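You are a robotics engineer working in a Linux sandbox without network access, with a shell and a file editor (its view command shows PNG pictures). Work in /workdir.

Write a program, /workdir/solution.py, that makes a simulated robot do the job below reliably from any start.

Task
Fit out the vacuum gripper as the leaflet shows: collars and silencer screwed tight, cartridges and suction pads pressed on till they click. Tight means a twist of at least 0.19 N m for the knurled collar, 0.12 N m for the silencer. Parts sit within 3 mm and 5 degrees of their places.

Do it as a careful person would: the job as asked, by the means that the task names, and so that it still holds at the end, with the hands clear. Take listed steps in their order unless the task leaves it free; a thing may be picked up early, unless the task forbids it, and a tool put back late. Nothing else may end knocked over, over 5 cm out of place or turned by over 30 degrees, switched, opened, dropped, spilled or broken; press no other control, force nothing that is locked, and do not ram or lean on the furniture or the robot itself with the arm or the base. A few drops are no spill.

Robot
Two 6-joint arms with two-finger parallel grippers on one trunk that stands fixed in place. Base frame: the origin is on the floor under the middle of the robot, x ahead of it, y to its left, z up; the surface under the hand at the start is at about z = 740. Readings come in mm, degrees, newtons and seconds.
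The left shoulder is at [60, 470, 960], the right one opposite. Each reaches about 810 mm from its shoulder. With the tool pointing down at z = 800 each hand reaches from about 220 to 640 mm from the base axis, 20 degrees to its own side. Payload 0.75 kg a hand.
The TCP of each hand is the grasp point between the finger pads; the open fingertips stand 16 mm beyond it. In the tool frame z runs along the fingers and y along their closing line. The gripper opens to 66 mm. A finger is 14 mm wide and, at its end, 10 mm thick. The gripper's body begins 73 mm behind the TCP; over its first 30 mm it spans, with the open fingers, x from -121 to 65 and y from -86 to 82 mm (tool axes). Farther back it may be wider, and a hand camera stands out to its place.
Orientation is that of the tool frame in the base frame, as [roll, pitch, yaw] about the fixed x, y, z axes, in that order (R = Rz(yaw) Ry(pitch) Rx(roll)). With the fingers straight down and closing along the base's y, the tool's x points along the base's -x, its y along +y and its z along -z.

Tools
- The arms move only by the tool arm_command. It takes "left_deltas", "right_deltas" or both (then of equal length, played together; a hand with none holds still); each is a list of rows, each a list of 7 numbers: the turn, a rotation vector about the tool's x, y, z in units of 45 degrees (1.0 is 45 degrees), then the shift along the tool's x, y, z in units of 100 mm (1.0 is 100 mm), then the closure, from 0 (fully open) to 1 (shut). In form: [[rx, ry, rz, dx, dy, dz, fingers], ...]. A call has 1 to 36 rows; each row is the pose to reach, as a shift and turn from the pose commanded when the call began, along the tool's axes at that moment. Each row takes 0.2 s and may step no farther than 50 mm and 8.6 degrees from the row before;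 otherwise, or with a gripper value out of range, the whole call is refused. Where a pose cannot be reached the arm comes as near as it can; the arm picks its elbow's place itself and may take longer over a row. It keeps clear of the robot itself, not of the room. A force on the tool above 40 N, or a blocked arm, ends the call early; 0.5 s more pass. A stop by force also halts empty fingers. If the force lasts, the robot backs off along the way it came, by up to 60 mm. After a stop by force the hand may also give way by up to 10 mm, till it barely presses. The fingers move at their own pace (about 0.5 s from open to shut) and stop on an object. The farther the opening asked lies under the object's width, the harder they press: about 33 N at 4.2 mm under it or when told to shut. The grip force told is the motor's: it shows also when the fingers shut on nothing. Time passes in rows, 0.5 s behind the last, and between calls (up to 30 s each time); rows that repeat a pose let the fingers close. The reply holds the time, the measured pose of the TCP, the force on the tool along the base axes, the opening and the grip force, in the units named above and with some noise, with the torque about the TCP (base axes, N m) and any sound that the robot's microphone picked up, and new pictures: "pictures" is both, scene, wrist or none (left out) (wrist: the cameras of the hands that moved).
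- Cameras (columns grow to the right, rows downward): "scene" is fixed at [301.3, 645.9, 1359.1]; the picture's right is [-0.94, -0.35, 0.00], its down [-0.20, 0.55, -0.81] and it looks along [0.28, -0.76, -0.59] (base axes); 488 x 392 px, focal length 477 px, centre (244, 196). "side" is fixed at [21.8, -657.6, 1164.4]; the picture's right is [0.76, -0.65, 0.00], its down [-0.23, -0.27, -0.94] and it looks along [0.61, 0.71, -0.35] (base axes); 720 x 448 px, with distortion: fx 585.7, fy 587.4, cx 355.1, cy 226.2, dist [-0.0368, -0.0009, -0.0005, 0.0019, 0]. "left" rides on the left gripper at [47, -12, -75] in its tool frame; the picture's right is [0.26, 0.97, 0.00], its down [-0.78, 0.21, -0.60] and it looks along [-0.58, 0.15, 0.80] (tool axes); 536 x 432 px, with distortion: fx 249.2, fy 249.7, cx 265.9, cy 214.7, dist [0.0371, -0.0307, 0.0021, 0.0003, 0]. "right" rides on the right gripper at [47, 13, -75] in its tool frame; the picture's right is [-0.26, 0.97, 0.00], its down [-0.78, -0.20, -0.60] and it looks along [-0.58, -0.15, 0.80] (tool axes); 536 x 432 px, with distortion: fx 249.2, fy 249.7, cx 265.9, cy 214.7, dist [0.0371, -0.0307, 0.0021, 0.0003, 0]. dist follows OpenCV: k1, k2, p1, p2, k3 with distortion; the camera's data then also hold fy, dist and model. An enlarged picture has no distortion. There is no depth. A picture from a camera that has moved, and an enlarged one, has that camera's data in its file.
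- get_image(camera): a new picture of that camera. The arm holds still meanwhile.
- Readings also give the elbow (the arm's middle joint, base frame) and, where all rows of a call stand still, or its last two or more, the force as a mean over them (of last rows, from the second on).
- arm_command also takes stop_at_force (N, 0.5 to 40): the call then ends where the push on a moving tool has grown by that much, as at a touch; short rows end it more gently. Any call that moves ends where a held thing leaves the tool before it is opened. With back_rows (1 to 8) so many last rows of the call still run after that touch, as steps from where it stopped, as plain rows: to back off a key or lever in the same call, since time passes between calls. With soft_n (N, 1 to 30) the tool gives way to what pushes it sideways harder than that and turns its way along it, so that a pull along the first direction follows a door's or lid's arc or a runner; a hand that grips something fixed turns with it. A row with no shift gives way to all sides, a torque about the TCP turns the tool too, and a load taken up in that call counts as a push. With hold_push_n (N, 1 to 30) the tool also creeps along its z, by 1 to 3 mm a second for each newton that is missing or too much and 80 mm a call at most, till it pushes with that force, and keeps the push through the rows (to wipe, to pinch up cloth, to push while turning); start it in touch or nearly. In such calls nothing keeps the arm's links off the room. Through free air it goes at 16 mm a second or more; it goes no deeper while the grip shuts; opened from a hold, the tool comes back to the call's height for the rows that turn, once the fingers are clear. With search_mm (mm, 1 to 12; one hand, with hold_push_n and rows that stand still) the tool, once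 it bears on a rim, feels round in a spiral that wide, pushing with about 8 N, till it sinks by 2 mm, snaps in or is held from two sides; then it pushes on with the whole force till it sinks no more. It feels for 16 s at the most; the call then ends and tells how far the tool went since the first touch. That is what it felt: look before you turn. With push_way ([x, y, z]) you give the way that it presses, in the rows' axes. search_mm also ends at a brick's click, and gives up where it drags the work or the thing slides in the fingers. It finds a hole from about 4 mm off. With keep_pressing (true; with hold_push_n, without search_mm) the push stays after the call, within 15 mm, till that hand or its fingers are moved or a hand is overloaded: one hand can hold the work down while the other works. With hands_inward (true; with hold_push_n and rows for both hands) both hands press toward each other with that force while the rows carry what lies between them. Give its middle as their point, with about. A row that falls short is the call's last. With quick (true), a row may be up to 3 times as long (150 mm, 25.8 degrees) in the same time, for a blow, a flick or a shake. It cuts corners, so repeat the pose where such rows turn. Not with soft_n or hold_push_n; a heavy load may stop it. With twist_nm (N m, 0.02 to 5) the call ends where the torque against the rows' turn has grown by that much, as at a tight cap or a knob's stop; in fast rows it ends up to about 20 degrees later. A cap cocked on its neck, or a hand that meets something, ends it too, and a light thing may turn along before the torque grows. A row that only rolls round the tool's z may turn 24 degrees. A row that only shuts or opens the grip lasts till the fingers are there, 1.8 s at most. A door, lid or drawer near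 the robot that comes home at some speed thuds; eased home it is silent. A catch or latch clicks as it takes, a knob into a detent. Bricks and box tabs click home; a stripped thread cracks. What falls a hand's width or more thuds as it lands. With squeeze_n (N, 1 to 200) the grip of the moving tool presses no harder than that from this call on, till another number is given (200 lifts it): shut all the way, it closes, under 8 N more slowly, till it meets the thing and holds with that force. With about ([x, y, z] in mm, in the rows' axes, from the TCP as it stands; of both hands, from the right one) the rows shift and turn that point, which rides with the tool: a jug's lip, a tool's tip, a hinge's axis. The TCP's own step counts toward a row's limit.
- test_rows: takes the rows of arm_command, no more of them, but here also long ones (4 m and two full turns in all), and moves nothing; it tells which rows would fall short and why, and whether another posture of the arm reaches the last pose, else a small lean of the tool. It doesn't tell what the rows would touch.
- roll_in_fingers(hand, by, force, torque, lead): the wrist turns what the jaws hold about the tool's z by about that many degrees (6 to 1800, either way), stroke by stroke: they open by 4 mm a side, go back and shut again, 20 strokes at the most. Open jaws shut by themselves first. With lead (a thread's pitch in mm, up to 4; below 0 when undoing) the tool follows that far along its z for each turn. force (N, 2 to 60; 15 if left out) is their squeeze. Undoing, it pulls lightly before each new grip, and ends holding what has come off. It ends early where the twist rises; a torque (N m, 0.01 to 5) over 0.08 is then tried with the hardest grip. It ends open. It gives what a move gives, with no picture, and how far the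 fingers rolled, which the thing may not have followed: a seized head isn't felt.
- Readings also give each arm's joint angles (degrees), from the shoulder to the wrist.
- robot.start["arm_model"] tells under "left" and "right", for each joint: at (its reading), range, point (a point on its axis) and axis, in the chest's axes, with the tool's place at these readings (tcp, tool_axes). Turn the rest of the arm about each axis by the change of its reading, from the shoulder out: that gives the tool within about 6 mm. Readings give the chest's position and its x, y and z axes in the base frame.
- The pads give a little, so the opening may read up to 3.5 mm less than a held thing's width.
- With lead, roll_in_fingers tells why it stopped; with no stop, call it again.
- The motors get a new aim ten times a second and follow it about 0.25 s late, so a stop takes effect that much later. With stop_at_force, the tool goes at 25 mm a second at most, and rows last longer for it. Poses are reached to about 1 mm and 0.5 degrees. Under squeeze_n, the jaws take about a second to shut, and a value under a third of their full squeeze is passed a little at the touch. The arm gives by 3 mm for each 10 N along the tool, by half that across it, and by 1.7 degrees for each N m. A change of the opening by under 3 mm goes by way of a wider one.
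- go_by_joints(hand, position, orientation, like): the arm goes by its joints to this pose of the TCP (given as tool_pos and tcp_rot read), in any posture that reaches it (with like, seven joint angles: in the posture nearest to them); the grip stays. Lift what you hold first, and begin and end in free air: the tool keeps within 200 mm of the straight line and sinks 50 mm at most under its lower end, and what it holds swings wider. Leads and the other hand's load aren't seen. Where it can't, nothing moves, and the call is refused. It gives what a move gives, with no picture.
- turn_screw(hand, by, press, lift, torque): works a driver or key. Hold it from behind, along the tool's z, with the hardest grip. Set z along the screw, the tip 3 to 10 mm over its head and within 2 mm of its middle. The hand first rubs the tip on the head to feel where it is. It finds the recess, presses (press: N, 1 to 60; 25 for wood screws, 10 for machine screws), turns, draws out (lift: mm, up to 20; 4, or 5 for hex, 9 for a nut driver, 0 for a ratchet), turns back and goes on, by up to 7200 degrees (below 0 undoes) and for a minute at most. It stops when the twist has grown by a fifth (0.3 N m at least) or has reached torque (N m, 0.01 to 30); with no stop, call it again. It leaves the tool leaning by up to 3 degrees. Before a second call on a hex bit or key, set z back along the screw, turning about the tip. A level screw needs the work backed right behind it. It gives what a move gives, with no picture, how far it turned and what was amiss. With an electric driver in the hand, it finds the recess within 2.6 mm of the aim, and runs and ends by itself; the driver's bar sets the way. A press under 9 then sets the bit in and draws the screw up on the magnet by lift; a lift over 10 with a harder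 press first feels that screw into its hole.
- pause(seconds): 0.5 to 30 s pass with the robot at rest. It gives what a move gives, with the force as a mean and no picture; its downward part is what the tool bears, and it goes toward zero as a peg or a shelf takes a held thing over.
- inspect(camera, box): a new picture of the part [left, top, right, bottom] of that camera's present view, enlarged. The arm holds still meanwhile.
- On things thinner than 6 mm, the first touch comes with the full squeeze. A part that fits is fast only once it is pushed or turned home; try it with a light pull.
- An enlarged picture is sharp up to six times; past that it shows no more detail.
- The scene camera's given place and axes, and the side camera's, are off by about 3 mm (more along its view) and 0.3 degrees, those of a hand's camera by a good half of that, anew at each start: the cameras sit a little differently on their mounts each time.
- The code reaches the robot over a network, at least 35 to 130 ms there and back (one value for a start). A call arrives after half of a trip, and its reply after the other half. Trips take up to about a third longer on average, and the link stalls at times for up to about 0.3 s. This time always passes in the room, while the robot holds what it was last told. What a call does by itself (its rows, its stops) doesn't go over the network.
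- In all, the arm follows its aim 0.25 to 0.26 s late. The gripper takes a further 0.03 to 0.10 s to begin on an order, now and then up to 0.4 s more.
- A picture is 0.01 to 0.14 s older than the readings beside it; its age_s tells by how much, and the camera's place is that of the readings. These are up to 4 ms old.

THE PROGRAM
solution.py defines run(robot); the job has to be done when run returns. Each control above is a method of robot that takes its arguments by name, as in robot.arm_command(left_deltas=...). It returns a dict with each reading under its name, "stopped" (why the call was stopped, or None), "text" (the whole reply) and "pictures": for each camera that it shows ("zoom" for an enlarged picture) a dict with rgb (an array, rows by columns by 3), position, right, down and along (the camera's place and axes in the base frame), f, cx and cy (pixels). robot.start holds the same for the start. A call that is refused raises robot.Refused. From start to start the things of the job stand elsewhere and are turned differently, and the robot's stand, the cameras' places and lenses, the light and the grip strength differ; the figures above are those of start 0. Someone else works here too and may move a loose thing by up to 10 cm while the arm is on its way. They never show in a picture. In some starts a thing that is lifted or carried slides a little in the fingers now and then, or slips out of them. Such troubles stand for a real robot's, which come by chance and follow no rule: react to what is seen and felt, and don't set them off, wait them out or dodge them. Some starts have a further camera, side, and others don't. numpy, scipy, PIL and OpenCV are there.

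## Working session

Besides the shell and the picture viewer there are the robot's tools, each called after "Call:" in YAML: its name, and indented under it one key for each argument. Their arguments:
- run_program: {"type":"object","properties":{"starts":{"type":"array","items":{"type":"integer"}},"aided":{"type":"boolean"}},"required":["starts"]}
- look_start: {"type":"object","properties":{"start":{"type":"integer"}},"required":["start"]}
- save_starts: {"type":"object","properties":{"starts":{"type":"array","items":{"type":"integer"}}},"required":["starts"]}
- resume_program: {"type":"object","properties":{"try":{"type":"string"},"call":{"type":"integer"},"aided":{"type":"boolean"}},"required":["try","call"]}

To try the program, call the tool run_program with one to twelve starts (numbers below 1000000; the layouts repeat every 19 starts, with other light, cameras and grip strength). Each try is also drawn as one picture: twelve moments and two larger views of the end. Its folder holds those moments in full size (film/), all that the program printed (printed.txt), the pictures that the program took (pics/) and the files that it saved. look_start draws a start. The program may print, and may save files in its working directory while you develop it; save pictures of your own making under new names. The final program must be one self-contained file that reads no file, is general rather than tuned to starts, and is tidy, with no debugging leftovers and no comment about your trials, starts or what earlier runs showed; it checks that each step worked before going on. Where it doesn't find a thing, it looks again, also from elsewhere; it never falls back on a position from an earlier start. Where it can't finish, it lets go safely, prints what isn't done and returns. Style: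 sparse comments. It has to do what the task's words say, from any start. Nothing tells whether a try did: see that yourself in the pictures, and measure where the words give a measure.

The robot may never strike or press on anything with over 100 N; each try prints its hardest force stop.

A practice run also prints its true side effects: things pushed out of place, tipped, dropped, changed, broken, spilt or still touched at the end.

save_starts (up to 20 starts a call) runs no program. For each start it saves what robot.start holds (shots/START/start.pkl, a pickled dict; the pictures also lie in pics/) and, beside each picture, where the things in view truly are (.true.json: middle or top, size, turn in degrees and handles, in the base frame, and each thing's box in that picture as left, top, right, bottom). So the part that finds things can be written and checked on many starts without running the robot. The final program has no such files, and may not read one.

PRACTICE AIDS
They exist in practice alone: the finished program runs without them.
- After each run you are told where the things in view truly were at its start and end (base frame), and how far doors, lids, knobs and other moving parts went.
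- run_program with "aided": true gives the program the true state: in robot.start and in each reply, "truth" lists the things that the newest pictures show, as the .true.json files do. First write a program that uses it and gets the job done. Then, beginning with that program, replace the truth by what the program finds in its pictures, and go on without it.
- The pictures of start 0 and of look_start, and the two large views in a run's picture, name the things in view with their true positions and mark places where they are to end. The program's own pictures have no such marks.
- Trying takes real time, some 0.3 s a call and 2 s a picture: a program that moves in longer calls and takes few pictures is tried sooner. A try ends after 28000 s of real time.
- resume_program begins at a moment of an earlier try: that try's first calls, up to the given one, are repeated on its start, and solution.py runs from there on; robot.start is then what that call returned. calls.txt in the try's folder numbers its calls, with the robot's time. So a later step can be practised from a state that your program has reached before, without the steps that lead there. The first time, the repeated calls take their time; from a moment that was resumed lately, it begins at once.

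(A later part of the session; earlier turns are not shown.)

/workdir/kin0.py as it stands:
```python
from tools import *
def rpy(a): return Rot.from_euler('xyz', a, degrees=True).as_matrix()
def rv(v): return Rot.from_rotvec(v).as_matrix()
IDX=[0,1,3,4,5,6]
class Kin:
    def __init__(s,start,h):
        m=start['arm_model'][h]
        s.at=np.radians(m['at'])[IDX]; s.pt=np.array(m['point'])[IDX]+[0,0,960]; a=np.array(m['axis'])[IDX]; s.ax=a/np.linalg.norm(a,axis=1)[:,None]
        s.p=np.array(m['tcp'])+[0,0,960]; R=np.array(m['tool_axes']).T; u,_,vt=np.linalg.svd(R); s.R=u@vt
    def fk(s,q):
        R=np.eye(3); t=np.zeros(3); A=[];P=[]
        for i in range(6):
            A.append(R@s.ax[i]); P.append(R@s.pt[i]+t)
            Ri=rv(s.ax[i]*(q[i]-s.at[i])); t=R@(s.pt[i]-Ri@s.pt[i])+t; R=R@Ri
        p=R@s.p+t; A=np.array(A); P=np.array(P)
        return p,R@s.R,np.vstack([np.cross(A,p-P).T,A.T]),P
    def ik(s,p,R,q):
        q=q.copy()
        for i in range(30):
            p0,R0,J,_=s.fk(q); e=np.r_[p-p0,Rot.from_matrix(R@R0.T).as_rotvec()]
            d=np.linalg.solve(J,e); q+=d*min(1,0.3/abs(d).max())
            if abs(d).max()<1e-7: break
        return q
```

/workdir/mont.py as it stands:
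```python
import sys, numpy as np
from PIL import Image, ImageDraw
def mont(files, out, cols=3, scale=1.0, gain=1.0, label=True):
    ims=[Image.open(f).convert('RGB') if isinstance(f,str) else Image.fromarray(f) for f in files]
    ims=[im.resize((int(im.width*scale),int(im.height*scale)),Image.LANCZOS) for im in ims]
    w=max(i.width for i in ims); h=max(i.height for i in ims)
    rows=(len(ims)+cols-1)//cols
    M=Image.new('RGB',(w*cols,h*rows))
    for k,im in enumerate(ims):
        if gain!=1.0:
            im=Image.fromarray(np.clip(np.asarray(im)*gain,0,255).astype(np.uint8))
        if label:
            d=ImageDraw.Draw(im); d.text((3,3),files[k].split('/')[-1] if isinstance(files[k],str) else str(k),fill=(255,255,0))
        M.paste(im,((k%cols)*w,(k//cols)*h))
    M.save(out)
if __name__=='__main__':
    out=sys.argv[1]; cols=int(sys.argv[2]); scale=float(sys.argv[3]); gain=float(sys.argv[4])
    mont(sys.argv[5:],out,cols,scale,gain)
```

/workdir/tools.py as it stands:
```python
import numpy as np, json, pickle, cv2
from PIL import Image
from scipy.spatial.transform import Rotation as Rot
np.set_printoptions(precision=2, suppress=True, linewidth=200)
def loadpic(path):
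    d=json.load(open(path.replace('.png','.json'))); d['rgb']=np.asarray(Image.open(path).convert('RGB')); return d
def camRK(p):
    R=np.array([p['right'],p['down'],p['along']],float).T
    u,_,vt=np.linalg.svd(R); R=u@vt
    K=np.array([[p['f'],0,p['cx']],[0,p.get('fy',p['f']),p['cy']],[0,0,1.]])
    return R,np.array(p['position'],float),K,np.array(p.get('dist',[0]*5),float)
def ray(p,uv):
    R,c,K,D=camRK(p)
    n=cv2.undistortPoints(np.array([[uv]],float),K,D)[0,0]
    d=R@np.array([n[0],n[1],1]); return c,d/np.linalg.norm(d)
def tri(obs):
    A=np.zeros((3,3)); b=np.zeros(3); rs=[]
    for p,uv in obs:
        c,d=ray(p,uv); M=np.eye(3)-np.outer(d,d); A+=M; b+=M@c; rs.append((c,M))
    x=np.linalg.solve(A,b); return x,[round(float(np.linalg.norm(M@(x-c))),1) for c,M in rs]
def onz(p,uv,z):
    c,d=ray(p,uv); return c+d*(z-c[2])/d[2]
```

```bash
cd /workdir; cat > t1.py <<'EOF'
from kin0 import *
for s in ('003_start0','004_start5'):
    st,_=pickle.load(open(f'runs/{s}/log.pkl','rb'))
    for h in ('left','right'):
        k=Kin(st,h); p,R,J,P=k.fk(np.zeros(6)); print(s,h,p,R.round(3).tolist(),P.round(1).tolist(),J[3:].T.round(3).tolist())
st,log=pickle.load(open('runs/004_start5/log.pkl','rb'))
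h='right'; k=Kin(st,h)
pc,Rc=k.p.copy(),k.R.copy()
E=[];T=[];Q=[];D=[]
for name,tag,kw,r in log:
    if h+'_deltas' not in kw: continue
    row=np.array(kw[h+'_deltas'][-1]); pc=pc+Rc@row[3:6]*100; Rc=Rc@rv(np.radians(row[:3]*45))
    q=np.radians(r[h+'_joint angles'])[IDX]; p,R,J,_=k.fk(q)
    qc=k.ik(pc,Rc,q); qm=k.ik(np.array(r[h+'_tool_pos']),rpy(r[h+'_tcp_rot']),q)
    tau=J.T@np.r_[np.array(r[h+'_wrist_force'])/1000,r[h+'_ft_torque']]
    E.append(np.degrees(qc-q));T.append(tau);Q.append(np.degrees(qm-q)); D.append(np.array(r[h+'_tool_pos'])-p)
E=np.array(E);T=np.array(T);Q=np.array(Q);D=np.array(D)
print('pos-fk',D[3:].mean(0),D[3:].std(0),'q diff',Q[3:].std(0))
for j in range(6):
    A=np.c_[E[3:,j],np.ones(len(E)-3)]; c=np.linalg.lstsq(A,T[3:,j],rcond=None)[0]; print(j,'k Nm/rad %.1f e0 %.2f res %.3f e range %.2f %.2f tau %.2f %.2f'%(c[0]*57.3,-c[1]/c[0],(A@c-T[3:,j]).std(),E[3:,j].min(),E[3:,j].max(),T[3:,j].min(),T[3:,j].max()))
for i in range(0,len(E),2): print(E[i],T[i],D[i])
EOF
python3 t1.py; python3 -c "import matplotlib"; python3 -c "import numba"; which gcc
```

```text
003_start0 left [ 119.45  469.98 1759.74] [[1.0, 0.001, -0.001], [-0.001, 1.0, 0.0], [0.001, -0.0, 1.0]] [[60.0, 470.0, 912.0], [60.0, 470.0, 960.0], [119.5, 470.0, 1260.0], [119.5, 470.0, 1460.1], [119.5, 470.0, 1560.0], [119.6, 470.0, 1664.7]] [[0.0, 0.0, -1.0], [0.0, 1.0, 0.0], [0.0, 1.0, -0.0], [0.0, -0.0, -1.0], [0.0, 1.0, -0.0], [-0.0, -0.0, -1.0]]
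003_start0 right [ 119.43 -470.   1759.66] [[1.0, -0.001, -0.001], [0.001, 1.0, -0.0], [0.001, 0.0, 1.0]] [[60.0, -470.0, 911.9], [60.0, -470.0, 960.0], [119.6, -470.0, 1260.0], [119.5, -470.0, 1459.9], [119.6, -470.0, 1559.9], [119.5, -470.0, 1664.6]] [[0.0, 0.0, 1.0], [0.0, 1.0, 0.0], [0.0, 1.0, -0.0], [0.0, 0.0, 1.0], [0.0, 1.0, 0.0], [0.0, -0.0, 1.0]]
004_start5 left [ 119.36  469.94 1759.69] [[1.0, 0.001, -0.001], [-0.001, 1.0, -0.0], [0.001, 0.0, 1.0]] [[60.0, 470.0, 911.9], [60.0, 470.0, 960.0], [119.5, 470.0, 1260.0], [119.5, 470.0, 1459.9], [119.5, 470.0, 1560.0], [119.5, 469.9, 1664.7]] [[0.0, 0.0, -1.0], [-0.0, 1.0, 0.0], [-0.0, 1.0, 0.0], [0.0, 0.0, -1.0], [0.0, 1.0, 0.0], [0.0, 0.0, -1.0]]
004_start5 right [ 119.43 -470.01 1759.82] [[1.0, -0.001, -0.001], [0.001, 1.0, -0.0], [0.001, 0.0, 1.0]] [[60.0, -470.0, 912.0], [60.0, -470.0, 960.0], [119.5, -470.0, 1260.0], [119.5, -470.0, 1460.0], [119.5, -470.0, 1560.0], [119.5, -470.0, 1664.8]] [[0.0, 0.0, 1.0], [0.0, 1.0, 0.0], [0.0, 1.0, -0.0], [-0.0, -0.0, 1.0], [0.0, 1.0, 0.0], [-0.0, 0.0, 1.0]]
pos-fk [-0.04  0.14  0.06] [0.81 0.59 0.71] q diff [0.08 0.14 0.23 0.12 0.16 0.17]
0 k Nm/rad -59.7 e0 -0.02 res 0.276 e range -0.28 0.25 tau -0.63 0.68
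1 k Nm/rad -11.1 e0 0.13 res 0.723 e range -2.32 -0.30 tau -1.34 2.00
2 k Nm/rad -215.5 e0 -0.38 res 0.748 e range -0.93 0.26 tau -2.59 2.52
3 k Nm/rad 0.0 e0 -0.14 res 0.075 e range 1.06 1.47 tau -0.14 0.13
4 k Nm/rad 197.0 e0 -0.13 res 0.602 e range -0.55 0.22 tau -1.68 1.54
5 k Nm/rad 5.7 e0 -0.47 res 0.022 e range -0.74 -0.17 tau -0.05 0.06
[-0.19 -0.28 -0.3   0.67  0.64 -0.25] [ 0.1  -0.15 -1.58  0.09 -1.01 -0.03] [-0.02  0.02 -0.15]
[ 0.15 -0.46 -0.78  1.45 -0.17 -0.46] [ 0.13  0.22  1.9  -0.03  1.33 -0.03] [-0.31 -0.86  0.85]
[-0.18 -0.39 -0.77  1.44  0.05 -0.47] [ 0.07  0.81  2.15 -0.03  1.21 -0.03] [0.08 0.69 0.25]
[-0.2  -0.31 -0.77  1.42 -0.02 -0.57] [-0.09 -0.22  1.69 -0.05  1.21 -0.02] [ 0.29  0.21 -0.59]
[-0.22 -0.32 -0.9   1.4   0.13 -0.67] [ 0.23  0.63  2.13  0.01  1.28 -0.03] [-0.64  0.11 -0.95]
[-0.23 -0.32 -0.65  1.37 -0.01 -0.65] [ 0.5  -0.22  1.5   0.1   1.08 -0.01] [-0.99  0.94  0.25]
[ 0.08 -0.92  0.2   1.2  -0.47 -0.27] [ 0.24 -1.28 -1.42  0.07 -0.55 -0.01] [-0.63 -0.42 -0.35]
[ 0.1  -1.51  0.23  1.12 -0.42 -0.27] [ 0.31 -0.53 -1.62  0.1  -0.92 -0.02] [ 0.42 -0.61 -0.88]
[ 0.12 -2.09  0.05  1.14 -0.36 -0.27] [ 0.24  0.2  -2.11  0.11 -1.5   0.03] [ 0.02  0.36 -0.48]
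[ 0.25 -2.26 -0.06  1.15 -0.3  -0.26] [-0.43  0.39 -2.04 -0.08 -1.49  0.03] [-0.08  0.11  0.67]
[ 0.18 -2.32  0.12  1.16 -0.42 -0.34] [-0.09  0.54 -1.85  0.   -1.39  0.02] [ 0.12  0.41 -0.53]
[ 0.21 -2.27  0.18  1.17 -0.44 -0.42] [-0.41 -0.42 -2.59 -0.07 -1.62  0.03] [ 1.55  1.12 -0.33]
[-0.22 -1.72 -0.88  1.36 -0.02 -0.74] [ 0.6   1.3   0.84  0.13  0.14 -0.01] [2.31 1.07 0.7 ]
[-0.15 -1.06 -0.86  1.35  0.1  -0.66] [ 0.24  0.95  1.4   0.    0.61 -0.04] [-0.91  0.37  0.34]
[ 0.17 -0.49 -0.86  1.15  0.13 -0.23] [-0.11  0.82  1.88  0.    1.01  0.02] [-0.27 -0.91  0.47]
[ 0.19 -0.31 -0.89  1.16  0.07 -0.31] [0.08 1.17 2.46 0.12 1.32 0.05] [-0.79  1.24 -0.39]
[ 0.21 -0.42 -0.74  1.06  0.02 -0.19] [0.01 0.6  2.08 0.08 1.25 0.04] [-1.03 -0.26  0.42]
[ 0.22 -0.42 -0.9   1.07  0.19 -0.18] [-0.38  0.37  2.03 -0.06  1.28 -0.01] [-0.94 -0.17  1.29]
[-0.09 -1.02  0.26  1.26 -0.28 -0.59] [-0.25 -0.06 -0.32 -0.07 -0.18  0.01] [-1.26 -0.4   0.64]
[-0.21 -1.61 -0.09  1.36 -0.43 -0.61] [ 0.68 -0.12 -1.74  0.12 -1.15 -0.03] [-0.81  0.95  0.38]
[-0.23 -2.19 -0.06  1.35 -0.38 -0.73] [-0.23  0.07 -2.27 -0.11 -1.59 -0.03] [ 0.08 -0.1   1.08]
[-0.15 -2.15 -0.14  1.35 -0.32 -0.66] [ 0.1   0.54 -2.12 -0.03 -1.63 -0.03] [ 0.1  -0.42  1.19]
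[-0.28 -2.21 -0.05  1.46 -0.35 -0.7 ] [ 0.41  0.61 -1.96  0.04 -1.49 -0.04] [ 0.35 -0.35  0.69]
[-0.21 -2.15  0.12  1.47 -0.47 -0.65] [ 0.31  0.37 -2.18  0.05 -1.57 -0.02] [-1.01  0.37 -0.7 ]
[ 0.12 -1.51 -0.75  1.26  0.05 -0.2 ] [-0.04  1.74  1.24  0.01  0.22  0.01] [-0.86 -0.37 -1.79]
[ 0.15 -0.95 -0.64  1.15 -0.02 -0.36] [-0.49  0.85  1.58 -0.05  0.79  0.06] [-0.33 -0.27 -0.61]
[ 0.14 -1.2  -0.7   1.15  0.19 -0.36] [-0.04  1.06  1.03  0.05  0.3   0.03] [ 0.06  0.11 -0.87]
[ 0.13 -1.45 -0.66  1.14  0.   -0.35] [ 0.    1.15  1.04  0.06  0.26 -0.  ] [ 0.72 -0.53  0.31]
[ 0.12 -1.7  -0.93  1.23  0.22 -0.34] [ 0.05  1.52  1.01  0.03  0.13 -0.  ] [ 0.7  -0.18  0.74]
[ 0.12 -1.84 -0.7   1.23  0.03 -0.33] [-0.06  2.    1.3   0.03  0.2   0.03] [-0.65  0.67 -1.3 ]
[ 0.12 -1.6  -0.33  1.23 -0.38 -0.34] [-0.04  0.03 -0.95  0.01 -0.61  0.  ] [ 1.    0.42 -0.48]
[ 0.13 -1.35  0.04  1.24 -0.4  -0.35] [ 0.16 -0.17 -1.33  0.09 -0.81  0.05] [-0.25 -0.03  0.86]
[ 0.14 -1.11 -0.09  1.25 -0.41 -0.36] [-0.49 -0.78 -1.41 -0.13 -0.68 -0.01] [-1.34  0.57  0.52]
[ 0.05 -0.85  0.07  1.26 -0.53 -0.36] [-0.47 -0.38 -0.78 -0.13 -0.32 -0.02] [0.52 0.3  0.08]
[ 0.06 -0.6   0.12  1.26 -0.44 -0.37] [ 0.44 -1.18 -1.12  0.11 -0.32 -0.02] [-0.34 -0.66  0.39]
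[ 0.06 -0.34  0.07  1.27 -0.55 -0.38] [-0.06 -1.34 -0.74  0.04 -0.02  0.04] [0.79 0.16 0.43]
[ 0.06 -0.6  -0.38  1.26 -0.04 -0.47] [-0.58  0.32  0.99 -0.1   0.48 -0.  ] [0.44 0.02 1.03]
[ 0.05 -0.85 -0.64  1.26  0.08 -0.46] [-0.34  0.89  1.32 -0.09  0.54 -0.02] [ 0.22 -0.59 -0.78]Traceback (most recent call last):
  File "<string>", line 1, in <module>
    import matplotlib
ModuleNotFoundError: No module named 'matplotlib'
Traceback (most recent call last):
  File "<string>", line 1, in <module>
    import numba
ModuleNotFoundError: No module named 'numba'
which: no gcc in (/usr/local/sbin:/usr/local/bin:/usr/sbin:/usr/bin:/sbin:/bin)
```

```bash
mkdir -p /workdir/src; cd /workdir; cat > src/a_head.py <<'EOF'
"""Fits out the vacuum gripper: silencer, cartridges, sleeves, collars, suction pads."""
import cv2
import numpy as np
from scipy.spatial.transform import Rotation

cv2.setNumThreads(1)
UP = np.array([0.0, 0.0, 1.0])
DEG = np.pi / 180


def rot(v):
    return cv2.Rodrigues(np.asarray(v, float))[0]


def rotvec(R):
    return Rotation.from_matrix(R).as_rotvec()


def frame(R=None, p=(0, 0, 0)):
    T = np.eye(4)
    if R is not None:
        T[:3, :3] = R
    T[:3, 3] = p
    return T


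def inv(T):
    return frame(T[:3, :3].T, -T[:3, :3].T @ T[:3, 3])


def apply(T, P):
    return np.asarray(P, float) @ T[:3, :3].T + T[:3, 3]


def nudge(T, d):
    """Shift by d[:3] and turn by d[3:] about the frame's own origin, in outer axes."""
    return frame(rot(d[3:]) @ T[:3, :3], T[:3, 3] + d[:3])


def gap(A, B):
    """The nudge that takes B to A."""
    return np.r_[A[:3, 3] - B[:3, 3], rotvec(A[:3, :3] @ B[:3, :3].T)]


def flat(x, y, yaw=0.0, z=0.0):
    return frame(rot(UP * yaw), (x, y, z))


def unit(v):
    return v / np.maximum(np.linalg.norm(v, axis=-1, keepdims=True), 1e-9)


EOF
cat > src/b_shape.py <<'EOF'
# ---------------------------------------------------------------- shapes

class Shape:
    """Boxes and turned solids, with points along the edges that a camera can see."""

    def __init__(self):
        self.edges = np.zeros((0, 7))
        self.boxes = np.zeros((0, 6))
        self.cones = np.zeros((0, 7))

    def mark(self, P, tangent, weight):
        rows = np.c_[P, np.broadcast_to(tangent, P.shape), np.full(len(P), weight)]
        self.edges = np.vstack([self.edges, rows])

    def line(self, a, b, n, weight):
        a, b = np.array(a, float), np.array(b, float)
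        self.mark(a + ((np.arange(n) + 0.5) / n)[:, None] * (b - a), unit(b - a), weight)

    def box(self, lo, hi, counts, weight):
        self.boxes = np.vstack([self.boxes, np.r_[lo, hi]])
        for k, n in enumerate(counts):
            i, j = (k + 1) % 3, (k + 2) % 3
            for u in (lo[i], hi[i]):
                for v in (lo[j], hi[j]):
                    a, b = np.array(lo, float), np.array(hi, float)
                    a[i] = b[i] = u
                    a[j] = b[j] = v
                    if n:
                        self.line(a, b, n, weight)
        return self

    def circle(self, r, z, n, weight=1.0, at=(0, 0)):
        a = (np.arange(n) + 0.5) * 2 * np.pi / n
        c, s = np.cos(a), np.sin(a)
        self.mark(np.c_[at[0] + r * c, at[1] + r * s, np.full(n, z)], np.c_[-s, c, 0 * a], weight)
        return self

    def cone(self, r0, z0, r1, z1, n, at=(0, 0)):
        self.cones = np.vstack([self.cones, [at[0], at[1], r0, z0, r1, z1, n]])
        return self

    def outline(self, eye):
        """Edge points, tangents and weights, with the silhouettes seen from eye."""
        cones = np.repeat(self.cones, self.cones[:, 6].astype(int), axis=0)
        if not len(cones):
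            return self.edges
        x, y, r0, z0, r1, z1, _ = cones.T
        u = np.concatenate([(np.arange(n) + 0.5) / max(n, 1) for n in self.cones[:, 6].astype(int)])
        r, z, slope = r0 + u * (r1 - r0), z0 + u * (z1 - z0), (r1 - r0) / (z1 - z0)
        cos = (r + slope * (eye[2] - z)) / np.hypot(eye[0] - x, eye[1] - y)
        rows = [self.edges]
        for side in (-1, 1):
            a = np.arctan2(eye[1] - y, eye[0] - x) + side * np.arccos(np.clip(cos, -1, 1))
            c, s = np.cos(a), np.sin(a)
            rows.append(np.c_[x + r * c, y + r * s, z, unit(np.c_[slope * c, slope * s, 1 + 0 * c]),
                              abs(cos) < 0.85])
        return np.vstack(rows)

    def hides(self, P, eye, skin=0.25):
        """Which of the points P lie behind this shape, seen from eye."""
        d = eye - P
        d = np.where(abs(d) < 1e-6, 1e-6, d)
        hidden = np.zeros(len(P), bool)
        for b in self.boxes:
            t0, t1 = (b[:3] + skin - P) / d, (b[3:] - skin - P) / d
            hidden |= np.maximum(np.minimum(t0, t1).max(1), 0) < np.minimum(np.maximum(t0, t1).min(1), 1)
        if len(self.cones):
            x, y, r0, z0, r1, z1, _ = self.cones.T
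            t0, t1 = (z0 + skin - P[:, 2:]) / d[:, 2:], (z1 - skin - P[:, 2:]) / d[:, 2:]
            lo, hi = np.maximum(np.minimum(t0, t1), 0), np.minimum(np.maximum(t0, t1), 1)
            ex, ey, dx, dy = P[:, :1] - x, P[:, 1:2] - y, d[:, :1], d[:, 1:2]
            t = np.clip(-(ex * dx + ey * dy) / (dx * dx + dy * dy), lo, hi)
            r = r0 + (r1 - r0) * (P[:, 2:] + t * d[:, 2:] - z0) / (z1 - z0) - skin
            hidden |= ((lo < hi) & ((ex + t * dx) ** 2 + (ey + t * dy) ** 2 < r * r)).any(1)
        return hidden


EOF
cat > calib_shapes.py <<'EOF'
exec(open('/workdir/src/a_head.py').read()); exec(open('/workdir/src/b_shape.py').read())
PAR=dict(top=66,bw=20,bl=75,bt=24,ax=65,ai=75,ao=101,at=20,px=50,py=88,ry=44,rro=13,rri=8,yro=13,yri=7,hr=5,
 plx=50,ply=60,plt=8,pr=5,pt=35.5,br0=3.6,bz0=41,br1=2.3,bz1=49,
 sr=9.5,si=6,sh=22,cr=12.5,ci=6,ch=12,
 Lr=21,Lb=19.3,Lz1=25.5,Lz2=16.5,Ls=8,Sr=15,Sb=13.6,ph=36,Lh=3,Lhz=29,
 er=10.5,et=9,ed=4,eh=42,fh=36,mr=10,mt=8.5,mh=52,
 sbx=115,sby=65,sbh=14,pbx=115,pby=75,pbh=14,pbs=55,pbt=26,ppx=-74,ppx2=0,ppy=36,cpx=81,cpy=48)
def make(p):
    g=type('P',(),p); S={}
    f=Shape()
    f.box((-g.bw,-g.bl,g.top-g.bt),(g.bw,g.bl,g.top),(0,30,0),0.7)
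    for s in (-1,1):
        f.box((-g.ax,min(s*g.ai,s*g.ao),g.top-g.at),(g.ax,max(s*g.ai,s*g.ao),g.top),(26,6,4),0.7)
        for t in (-1,1):
            at=(t*g.px,s*g.py)
            f.cone(g.pr,g.top,g.pr,g.top+g.pt,12,at).circle(g.pr,g.top,14,0.7,at)
            f.cone(g.br0,g.top+g.bz0,g.br1,g.top+g.bz1,4,at).circle(g.br1,g.top+g.bz1,10,0.7,at)
    f.circle(g.rro,g.top,36,1.5,(0,g.ry)).circle(g.rri,g.top,24,1,(0,g.ry)).circle(g.yro,g.top,36,1.5,(0,-g.ry)).circle(g.yri,g.top,24,1,(0,-g.ry)).circle(g.hr,g.top,16)
    f.box((-g.plx,-g.ply,0),(g.plx,g.ply,g.plt),(18,20,0),0.5).cone(24,8,24,42,0)
    S['frame']=f
    S['sleeve']=Shape().cone(g.sr,0,g.sr,g.sh,7).circle(g.sr,0,24).circle(g.sr,g.sh,24).circle(g.si,g.sh,16,0.6)
    S['collar']=Shape().cone(g.cr,0,g.cr,g.ch,4).circle(g.cr,0,30).circle(g.cr,g.ch,30).circle(g.ci,g.ch,16,0.6)
    for n,r,b in (('large',g.Lr,g.Lb),('small',g.Sr,g.Sb)):
        S[n]=Shape().cone(g.Ls,0,g.Ls,11,4).circle(g.Ls,0,20).cone(b,g.Lz2-1,b,g.Lz2+1,0).circle(b,g.Lz2,36).cone(b,g.Lz1-1,b,g.Lz1+1,0).circle(b,g.Lz1,36).cone(r,g.ph-1,r,g.ph,0).circle(r,g.ph,44).cone(b-5,11,b-5,g.ph-1,0)
    for n,h in (('ejector',g.eh),('filter',g.fh)):
        S[n]=Shape().cone(g.er,16,g.er,h-1.5,8).circle(g.er,16,26).circle(g.et,h,26,0.6).circle(g.ed,h,14)
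    S['silencer']=Shape().cone(g.mr,14,g.mr,g.mh-1.5,12).circle(g.mt,g.mh,26,0.6).circle(g.mr,14,26,0.5)
    S['sboard']=Shape().box((-g.sbx,-g.sby,0),(g.sbx,g.sby,g.sbh),(40,24,3),0.6)
    S['pboard']=Shape().box((-g.pbx,-g.pby,0),(g.pbs,g.pby,g.pbh),(30,26,3),0.6).box((g.pbs,-g.pby,0),(g.pbx,g.pby,g.pbt),(12,26,4),0.6)
    return S
def scene(p):
    S=make(p); g=type('P',(),p)
    out=[(S['frame'],flat(g.fx,g.fy,g.fa,740))]
    B=flat(g.sx,g.sy,g.sa,740); out.append((S['sboard'],B))
    for i,x in enumerate((-84,-28,28,84)):
        for y in (-30,30): out.append((S['collar' if i<2 else 'sleeve'],B@flat(x,y,0,14)))
    B=flat(g.qx,g.qy,g.qa,740); out.append((S['pboard'],B))
    for n,x,y,z in (('large',g.ppx,-g.ppy,14),('small',g.ppx,g.ppy,14),('large',g.ppx2,g.ppy,14),('small',g.ppx2,-g.ppy,14),('ejector',g.cpx,g.cpy,10),('silencer',g.cpx,0,18),('filter',g.cpx,-g.cpy,10)):
        out.append((S[n],B@flat(x,y,0,z)))
    return out
PAR.update(fx=510,fy=21.8,fa=0,sx=567.9,sy=205,sa=-4*DEG,qx=533,qy=-237,qa=-11*DEG)
EOF
cat > t2.py <<'EOF'
from tools import *
exec(open('calib_shapes.py').read())
from mont import mont
def project(pic,T,P):
    q=apply(inv(T),P); z=np.maximum(q[:,2],1e-3); x,y=q[:,0]/z,q[:,1]/z
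    k1,k2,p1,p2,k3=pic.get('dist',[0]*5); r2=np.minimum(x*x+y*y,3); g=1+r2*(k1+r2*(k2+r2*k3))
    return np.c_[(x*g+2*p1*x*y+p2*(r2+2*x*x))*pic['f']+pic['cx']-.5,(y*g+p1*(r2+2*y*y)+2*p2*x*y)*pic.get('fy',pic['f'])+pic['cy']-.5]
def world(sc,eye):
    out=[]
    for s,T in sc:
        e=s.outline(apply(inv(T),eye)); out.append(np.c_[apply(T,e[:,:3]),e[:,3:6]@T[:3,:3].T,e[:,6]])
    return np.vstack(out)
def visible(sc,E,eye):
    v=E[:,6]>0
    for s,T in sc: v&=~s.hides(apply(inv(T),E[:,:3]),apply(inv(T),eye))
    return v
def draw(pic,T,sc,k=1):
    E=world(sc,T[:3,3]); v=visible(sc,E,T[:3,3]); uv=project(pic,T,E[v,:3])
    im=cv2.resize(pic['rgb'],None,fx=k,fy=k,interpolation=cv2.INTER_CUBIC)
    for u in uv:
        if abs(u).max()<3000: cv2.circle(im,tuple(np.round(((u+.5)*k-.5)*16).astype(int)),20,(255,0,255),-1,cv2.LINE_AA,4)
    return im
if __name__=='__main__':
    ims=[]
    for f in ['004_start0/pics/005','004_start0/pics/007','004_start0/pics/008','004_start0/pics/010','002_start0/pics/010','002_start0/pics/011','002_start0/pics/013','002_start0/pics/014','002_start0/pics/015']:
        p=loadpic(f'runs/{f}_zoom.png'); R,c,K,D=camRK(p); ims.append(draw(p,frame(R,c),scene(PAR)))
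    mont(ims,'v/a.png',3,0.95)
EOF
python3 t2.py
```

```text
(no output)
```

View /workdir/v/a.png

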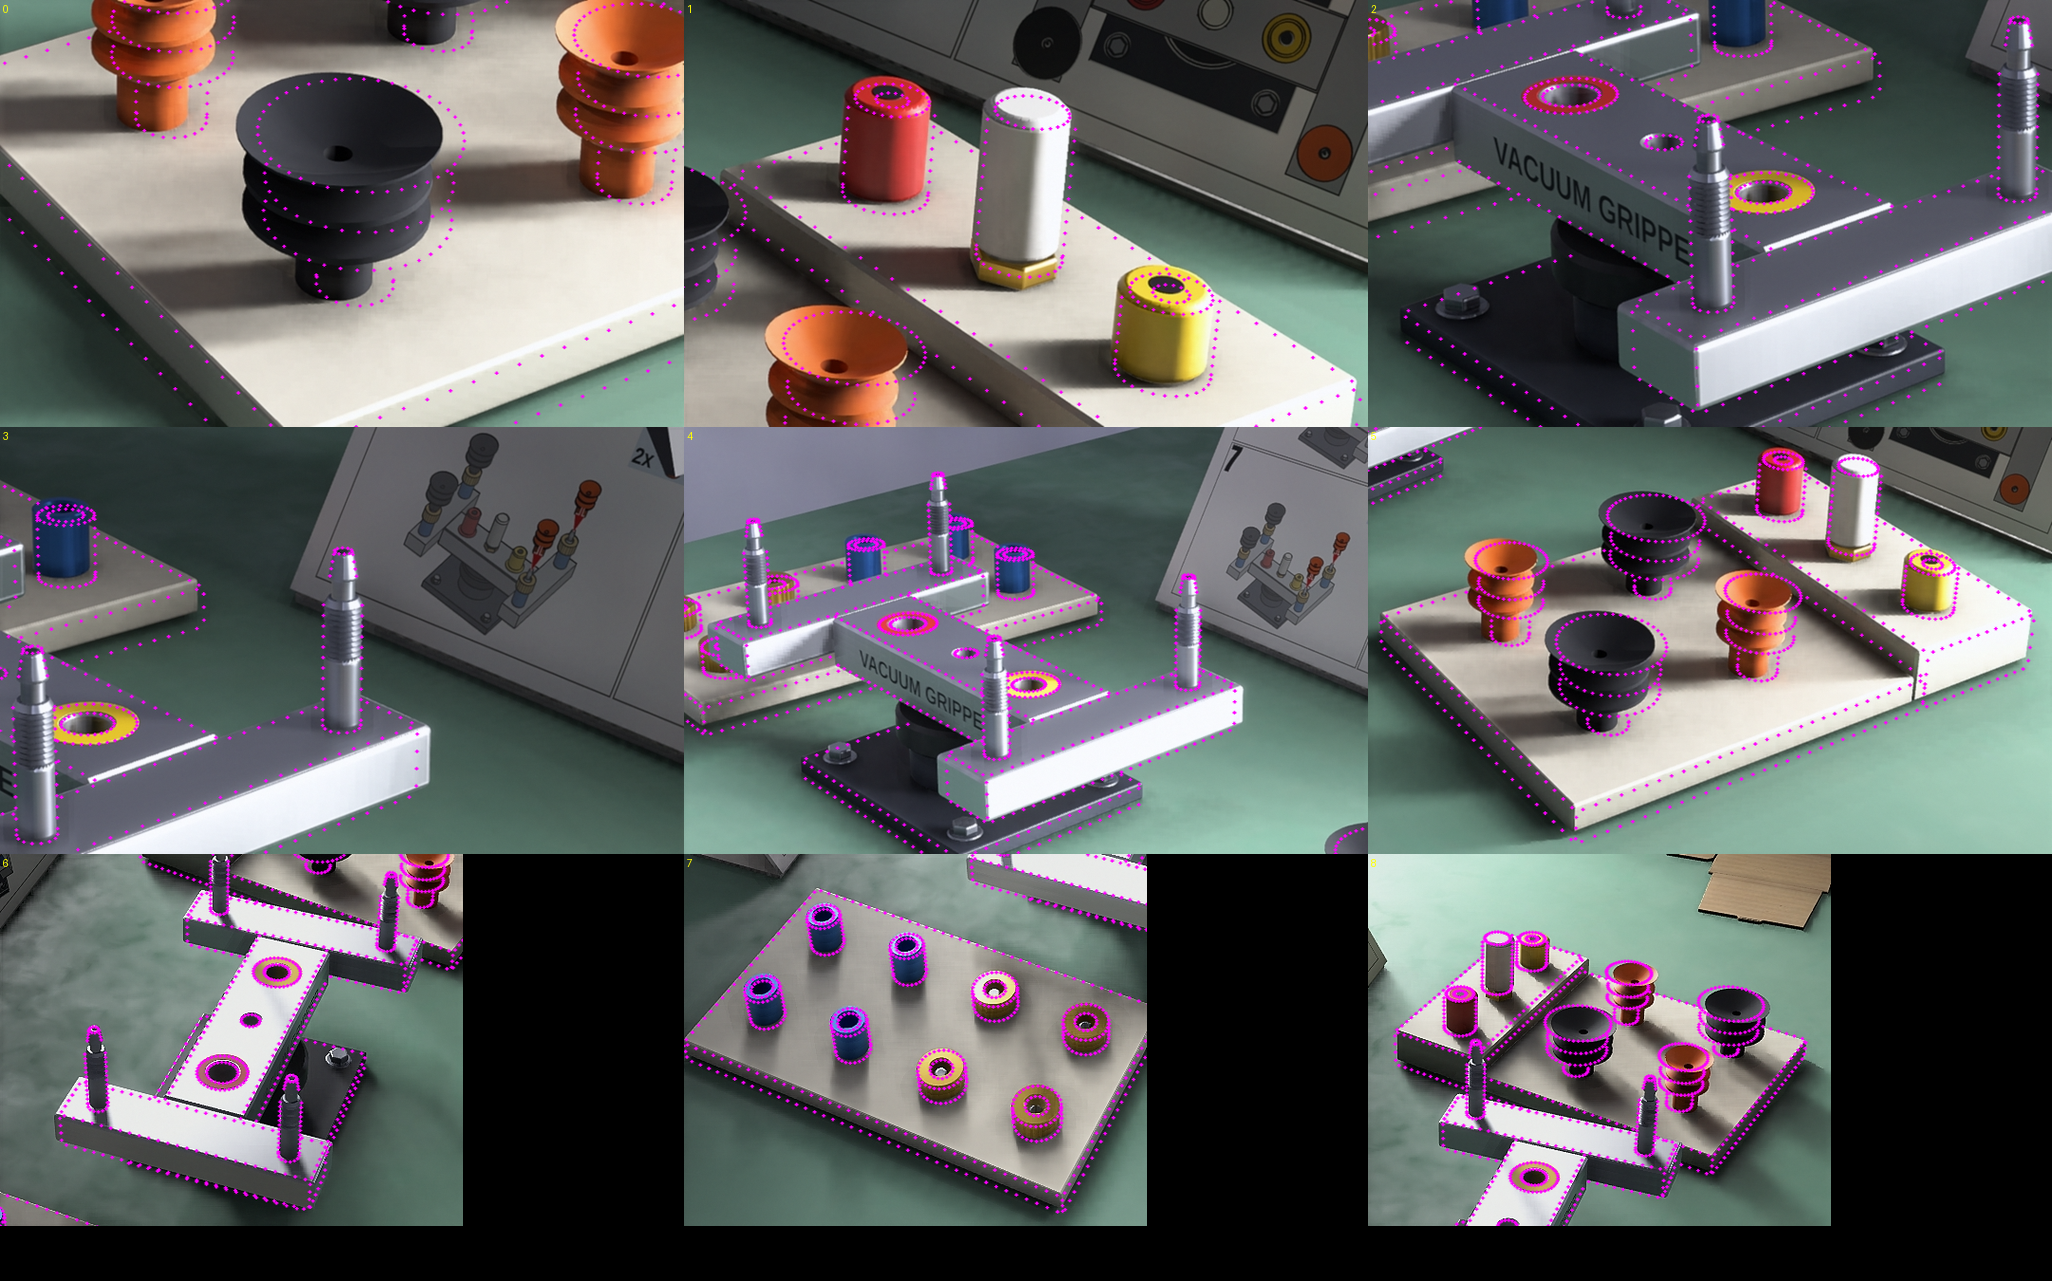

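```bash
cd /workdir; cat > t3.py <<'EOF'
from t2 import *
import glob, sys
# part offsets from truth
A={}
for s in range(19):
    T={}
    for f in glob.glob(f'shots/{s}/pics/*.true.json'):
        for t in json.load(open(f))['things']: T[(t['name'],tuple(t['centre']))]=t
    for k,b in T.items():
        if k[0].endswith('board'):
            B=inv(flat(b['centre'][0],b['centre'][1],(b['yaw']%180-90)*DEG))
            for k2,t in T.items():
                p=apply(B,t['centre'])
                if abs(p[0])<115 and abs(p[1])<75 and k2!=k: A.setdefault((k2[0],int(np.round(p[0]/14)),int(np.sign(np.round(p[1]/10)))),[]).append(p)
for k in sorted(A): print(k,np.mean(A[k],0),len(A[k]))
EOF
python3 t3.py
python3 - <<'EOF'
import re
s=open('/workdir/calib_shapes.py').read()
s=s.replace("f.box((-g.bw,-g.bl,g.top-g.bt),(g.bw,g.bl,g.top),(0,30,0),0.7)","f.box((-g.bw,-g.bl,g.btop-g.bt),(g.bw,g.bl,g.btop),(0,30,0),0.7)")
s=s.replace("f.circle(g.rro,g.top,36,1.5,(0,g.ry)).circle(g.rri,g.top,24,1,(0,g.ry)).circle(g.yro,g.top,36,1.5,(0,-g.ry)).circle(g.yri,g.top,24,1,(0,-g.ry)).circle(g.hr,g.top,16)","f.circle(g.rro,g.rz,36,1.5,(0,g.ry)).circle(g.rri,g.rz,24,1,(0,g.ry)).circle(g.yro,g.rz,36,1.5,(0,-g.ry)).circle(g.yri,g.rz,24,1,(0,-g.ry)).circle(g.hr,g.btop,16)")
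s=s.replace("top=66,","top=66,btop=66,rz=66.2,").replace("ppx=-74,ppx2=0","ppx=-79,ppx2=-5").replace("cpx=81","cpx=81").replace("ax=65,ai=75,ao=101,at=20","ax=66,ai=75,ao=101,at=18").replace("pbs=55","pbs=51")
open('/workdir/calib_shapes.py','w').write(s)
EOF
cat > t4.py <<'EOF'
from t2 import *
import sys
def tone(pic):
    return cv2.GaussianBlur(np.sqrt(pic['rgb'].astype(np.float32)+12),(0,0),0.7)
def profiles(img,uv,n,L):
    d=np.arange(-L-1,L+2,dtype=np.float32); t=np.c_[-n[:,1],n[:,0]]; acc=0
    for o in (-1.2,0,1.2):
        P=(uv+o*t)[:,None]+d[None,:,None]*n[:,None]
        acc=acc+cv2.remap(img,P[...,0].astype(np.float32),P[...,1].astype(np.float32),cv2.INTER_LINEAR,borderMode=cv2.BORDER_REPLICATE)
    return np.linalg.norm(acc[:,2:]-acc[:,:-2],axis=2)/3
def match(img,uv,n,L,sig):
    g=profiles(img,uv,n,L); a,b,c=g[:,:-2],g[:,1:-1],g[:,2:]
    pk=(b>a)&(b>=c); off=np.arange(-L+1,L)+np.where(pk,0.5*(a-c)/np.minimum(a-2*b+c,-1e-6),0)
    sc=pk*b/(b+1.5)*np.exp(-.5*(off/sig)**2); i=sc.argmax(1); r=np.arange(len(i))
    return off[r,i],sc[r,i]
def calibrate(pics,PAR,free,cams,sched,maskf=None,prior=3.0):
    for L,sig in sched:
        sc=scene(PAR); scs=[scene({**PAR,k:PAR[k]+(1e-3 if k in('fa','sa','qa') else 0.05)}) for k in free]
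        ids=sorted(cams); nP=len(free)+6*len(ids); H=np.zeros((nP,nP)); rows=[]
        for pic,cid in pics:
            R,c,K,D=camRK(pic); T=nudge(frame(R,c),cams[cid]['d']); eye=T[:3,3]; E=world(sc,eye); uv=project(pic,T,E[:,:3]); h,w=pic['rgb'].shape[:2]
            v=visible(sc,E,eye)&(uv>4).all(1)&(uv[:,0]<w-5)&(uv[:,1]<h-5)&(apply(inv(T),E[:,:3])[:,2]>20)
            if maskf: v&=~maskf(pic,uv)
            t=unit(project(pic,T,E[v,:3]+0.1*E[v,3:6])-uv[v]); n=np.c_[t[:,1],-t[:,0]]
            off,q=match(pic.setdefault('tone',tone(pic)),uv[v],n,L,sig)
            J=np.zeros((v.sum(),nP))
            for j,s2 in enumerate(scs): J[:,j]=((project(pic,T,world(s2,eye)[v,:3])-uv[v])*n).sum(1)/(1e-3 if free[j] in('fa','sa','qa') else 0.05)
            for j in range(6):
                d=np.zeros(6); d[j]=1e-4; J[:,len(free)+6*ids.index(cid)+j]=((project(pic,nudge(T,d),E[v,:3])-uv[v])*n).sum(1)/1e-4
            rows.append((J,off,q*E[v,6]))
        J,r,w0=[np.concatenate(x) for x in zip(*rows)]
        pr=np.r_[[1/(0.02 if k in('fa','sa','qa') else prior)**2 for k in free],np.concatenate([1/np.array(cams[c]['s'])**2 for c in ids])]
        x0=np.r_[np.zeros(len(free)),np.concatenate([cams[c]['d'] for c in ids])]; x=np.zeros(nP)
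        for it in range(8):
            w=w0/(1+((r-J@x)/(sig/3))**2); H=J.T@(J*w[:,None])+np.diag(pr); x=np.linalg.solve(H,J.T@(w*r)-pr*x0)
        for j,k in enumerate(free): PAR[k]+=x[j]
        for i,c in enumerate(ids): cams[c]['d']=cams[c]['d']+x[len(free)+6*i:len(free)+6*i+6]
        print(L,sig,'med res',np.median(abs(r-J@x)).round(2),len(r))
    sd=np.sqrt(np.diag(np.linalg.inv(H)))
    print(' '.join(f'{k}={PAR[k]:.2f}({sd[j]:.2f})' for j,k in enumerate(free)))
if __name__=='__main__':
    pics=[(loadpic(f'runs/004_start0/pics/{i:03d}_zoom.png'),'side') for i in range(4,11)]+[(loadpic(f'runs/002_start0/pics/{i:03d}_zoom.png'),'side' if i<12 else 'scene') for i in (10,11,13,14,15)]
    cams={c:dict(d=np.zeros(6),s=[2,2,2,.005,.005,.005]) for c in('side','scene')}
    calibrate(pics,PAR,['fx','fy','fa','sx','sy','sa','qx','qy','qa'],cams,[(14,8),(10,5)])
    free=[k for k in PAR if k not in('Lh','Lhz','bl','sh','ch','ph','sbx','sby','pbx','pby','eh','fh','mh','top')]
    calibrate(pics,PAR,free,cams,[(12,7),(10,5),(6,3),(5,2),(5,2)])
    print(cams); pickle.dump((PAR,cams),open('par.pkl','wb'))
    ims=[]
    for i in (1,3,4,6,7,8,9,10,11):
        p,cid=pics[i]; R,c,K,D=camRK(p); ims.append(draw(p,nudge(frame(R,c),cams[cid]['d']),scene(PAR)))
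    mont(ims,'v/a.png',3,0.95)
EOF
time python3 t4.py
```

```text
('ejector cartridge', 6, 1) [ 79.99  47.74 771.  ] 6
('filter cartridge', 6, -1) [ 79.6  -48.23 768.  ] 6
('knurled collar', -6, -1) [-84.26 -30.02 760.  ] 7
('knurled collar', -6, 1) [-84.18  30.15 760.  ] 7
('knurled collar', -2, -1) [-28.18 -30.01 760.  ] 7
('knurled collar', -2, 1) [-27.97  29.84 760.  ] 7
('large suction pad', -6, -1) [-78.14 -35.86 772.  ] 6
('large suction pad', 0, 1) [ -4.17  35.82 772.  ] 6
('silencer', 6, 0) [ 80.06  -0.29 784.  ] 6
('small suction pad', -6, 1) [-77.93  36.19 772.  ] 6
('small suction pad', 0, -1) [ -4.22 -36.2  772.  ] 6
('spacer sleeve', 2, -1) [ 27.88 -29.88 765.  ] 7
('spacer sleeve', 2, 1) [ 27.89  30.07 765.  ] 7
('spacer sleeve', 6, -1) [ 83.81 -29.92 765.  ] 7
('spacer sleeve', 6, 1) [ 83.89  30.   765.  ] 7
14 8 med res 1.69 7757
10 5 med res 1.32 7746
fx=513.95(1.10) fy=20.43(1.15) fa=-0.00(0.00) sx=573.10(1.16) sy=204.30(1.18) sa=-0.06(0.00) qx=538.58(1.17) qy=-235.10(1.16) qa=-0.20(0.00)
12 7 med res 0.66 7739
10 5 med res 0.56 7497
6 3 med res 0.41 7451
5 2 med res 0.37 7426
5 2 med res 0.36 7425
btop=64.40(0.06) rz=64.49(0.04) bw=20.96(0.06) bt=24.03(0.12) ax=68.17(0.08) ai=73.75(0.12) ao=103.97(0.12) at=18.62(0.08) px=50.25(0.03) py=88.40(0.08) ry=44.24(0.05) rro=13.56(0.05) rri=8.84(0.07) yro=13.67(0.04) yri=7.45(0.06) hr=6.15(0.09) plx=49.51(0.11) ply=59.77(0.13) plt=7.90(0.08) pr=4.83(0.02) pt=35.50(3.00) br0=3.68(0.74) bz0=41.13(2.91) br1=2.22(0.07) bz1=46.92(0.08) sr=9.26(0.05) si=5.66(0.12) cr=12.10(0.06) ci=5.95(0.13) Lr=21.03(0.02) Lb=19.32(0.03) Lz1=24.79(0.04) Lz2=16.33(0.04) Ls=8.04(0.03) Sr=15.01(0.03) Sb=13.82(0.03) er=10.36(0.04) et=8.56(0.07) ed=3.86(0.06) mr=10.02(0.04) mt=7.88(0.16) sbh=14.44(0.08) pbh=13.53(0.08) pbs=51.62(0.11)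 pbt=25.22(0.10) ppx=-78.80(0.08) ppx2=-4.40(0.09) ppy=36.23(0.03) cpx=79.99(0.11) cpy=48.25(0.05) fx=512.54(1.11) fy=19.74(1.15) fa=-0.00(0.00) sx=570.87(1.17) sy=205.20(1.19) sa=-0.07(0.00) qx=535.77(1.18) qy=-238.67(1.17) qa=-0.20(0.00)
{'side': {'d': array([-0.05, -2.7 , -0.92,  0.  ,  0.  , -0.  ]), 's': [2, 2, 2, 0.005, 0.005, 0.005]}, 'scene': {'d': array([ 0.77,  2.83,  1.62, -0.  ,  0.  ,  0.  ]), 's': [2, 2, 2, 0.005, 0.005, 0.005]}}
real	0m13.850s
user	0m14.589s
sys	0m0.240s
```

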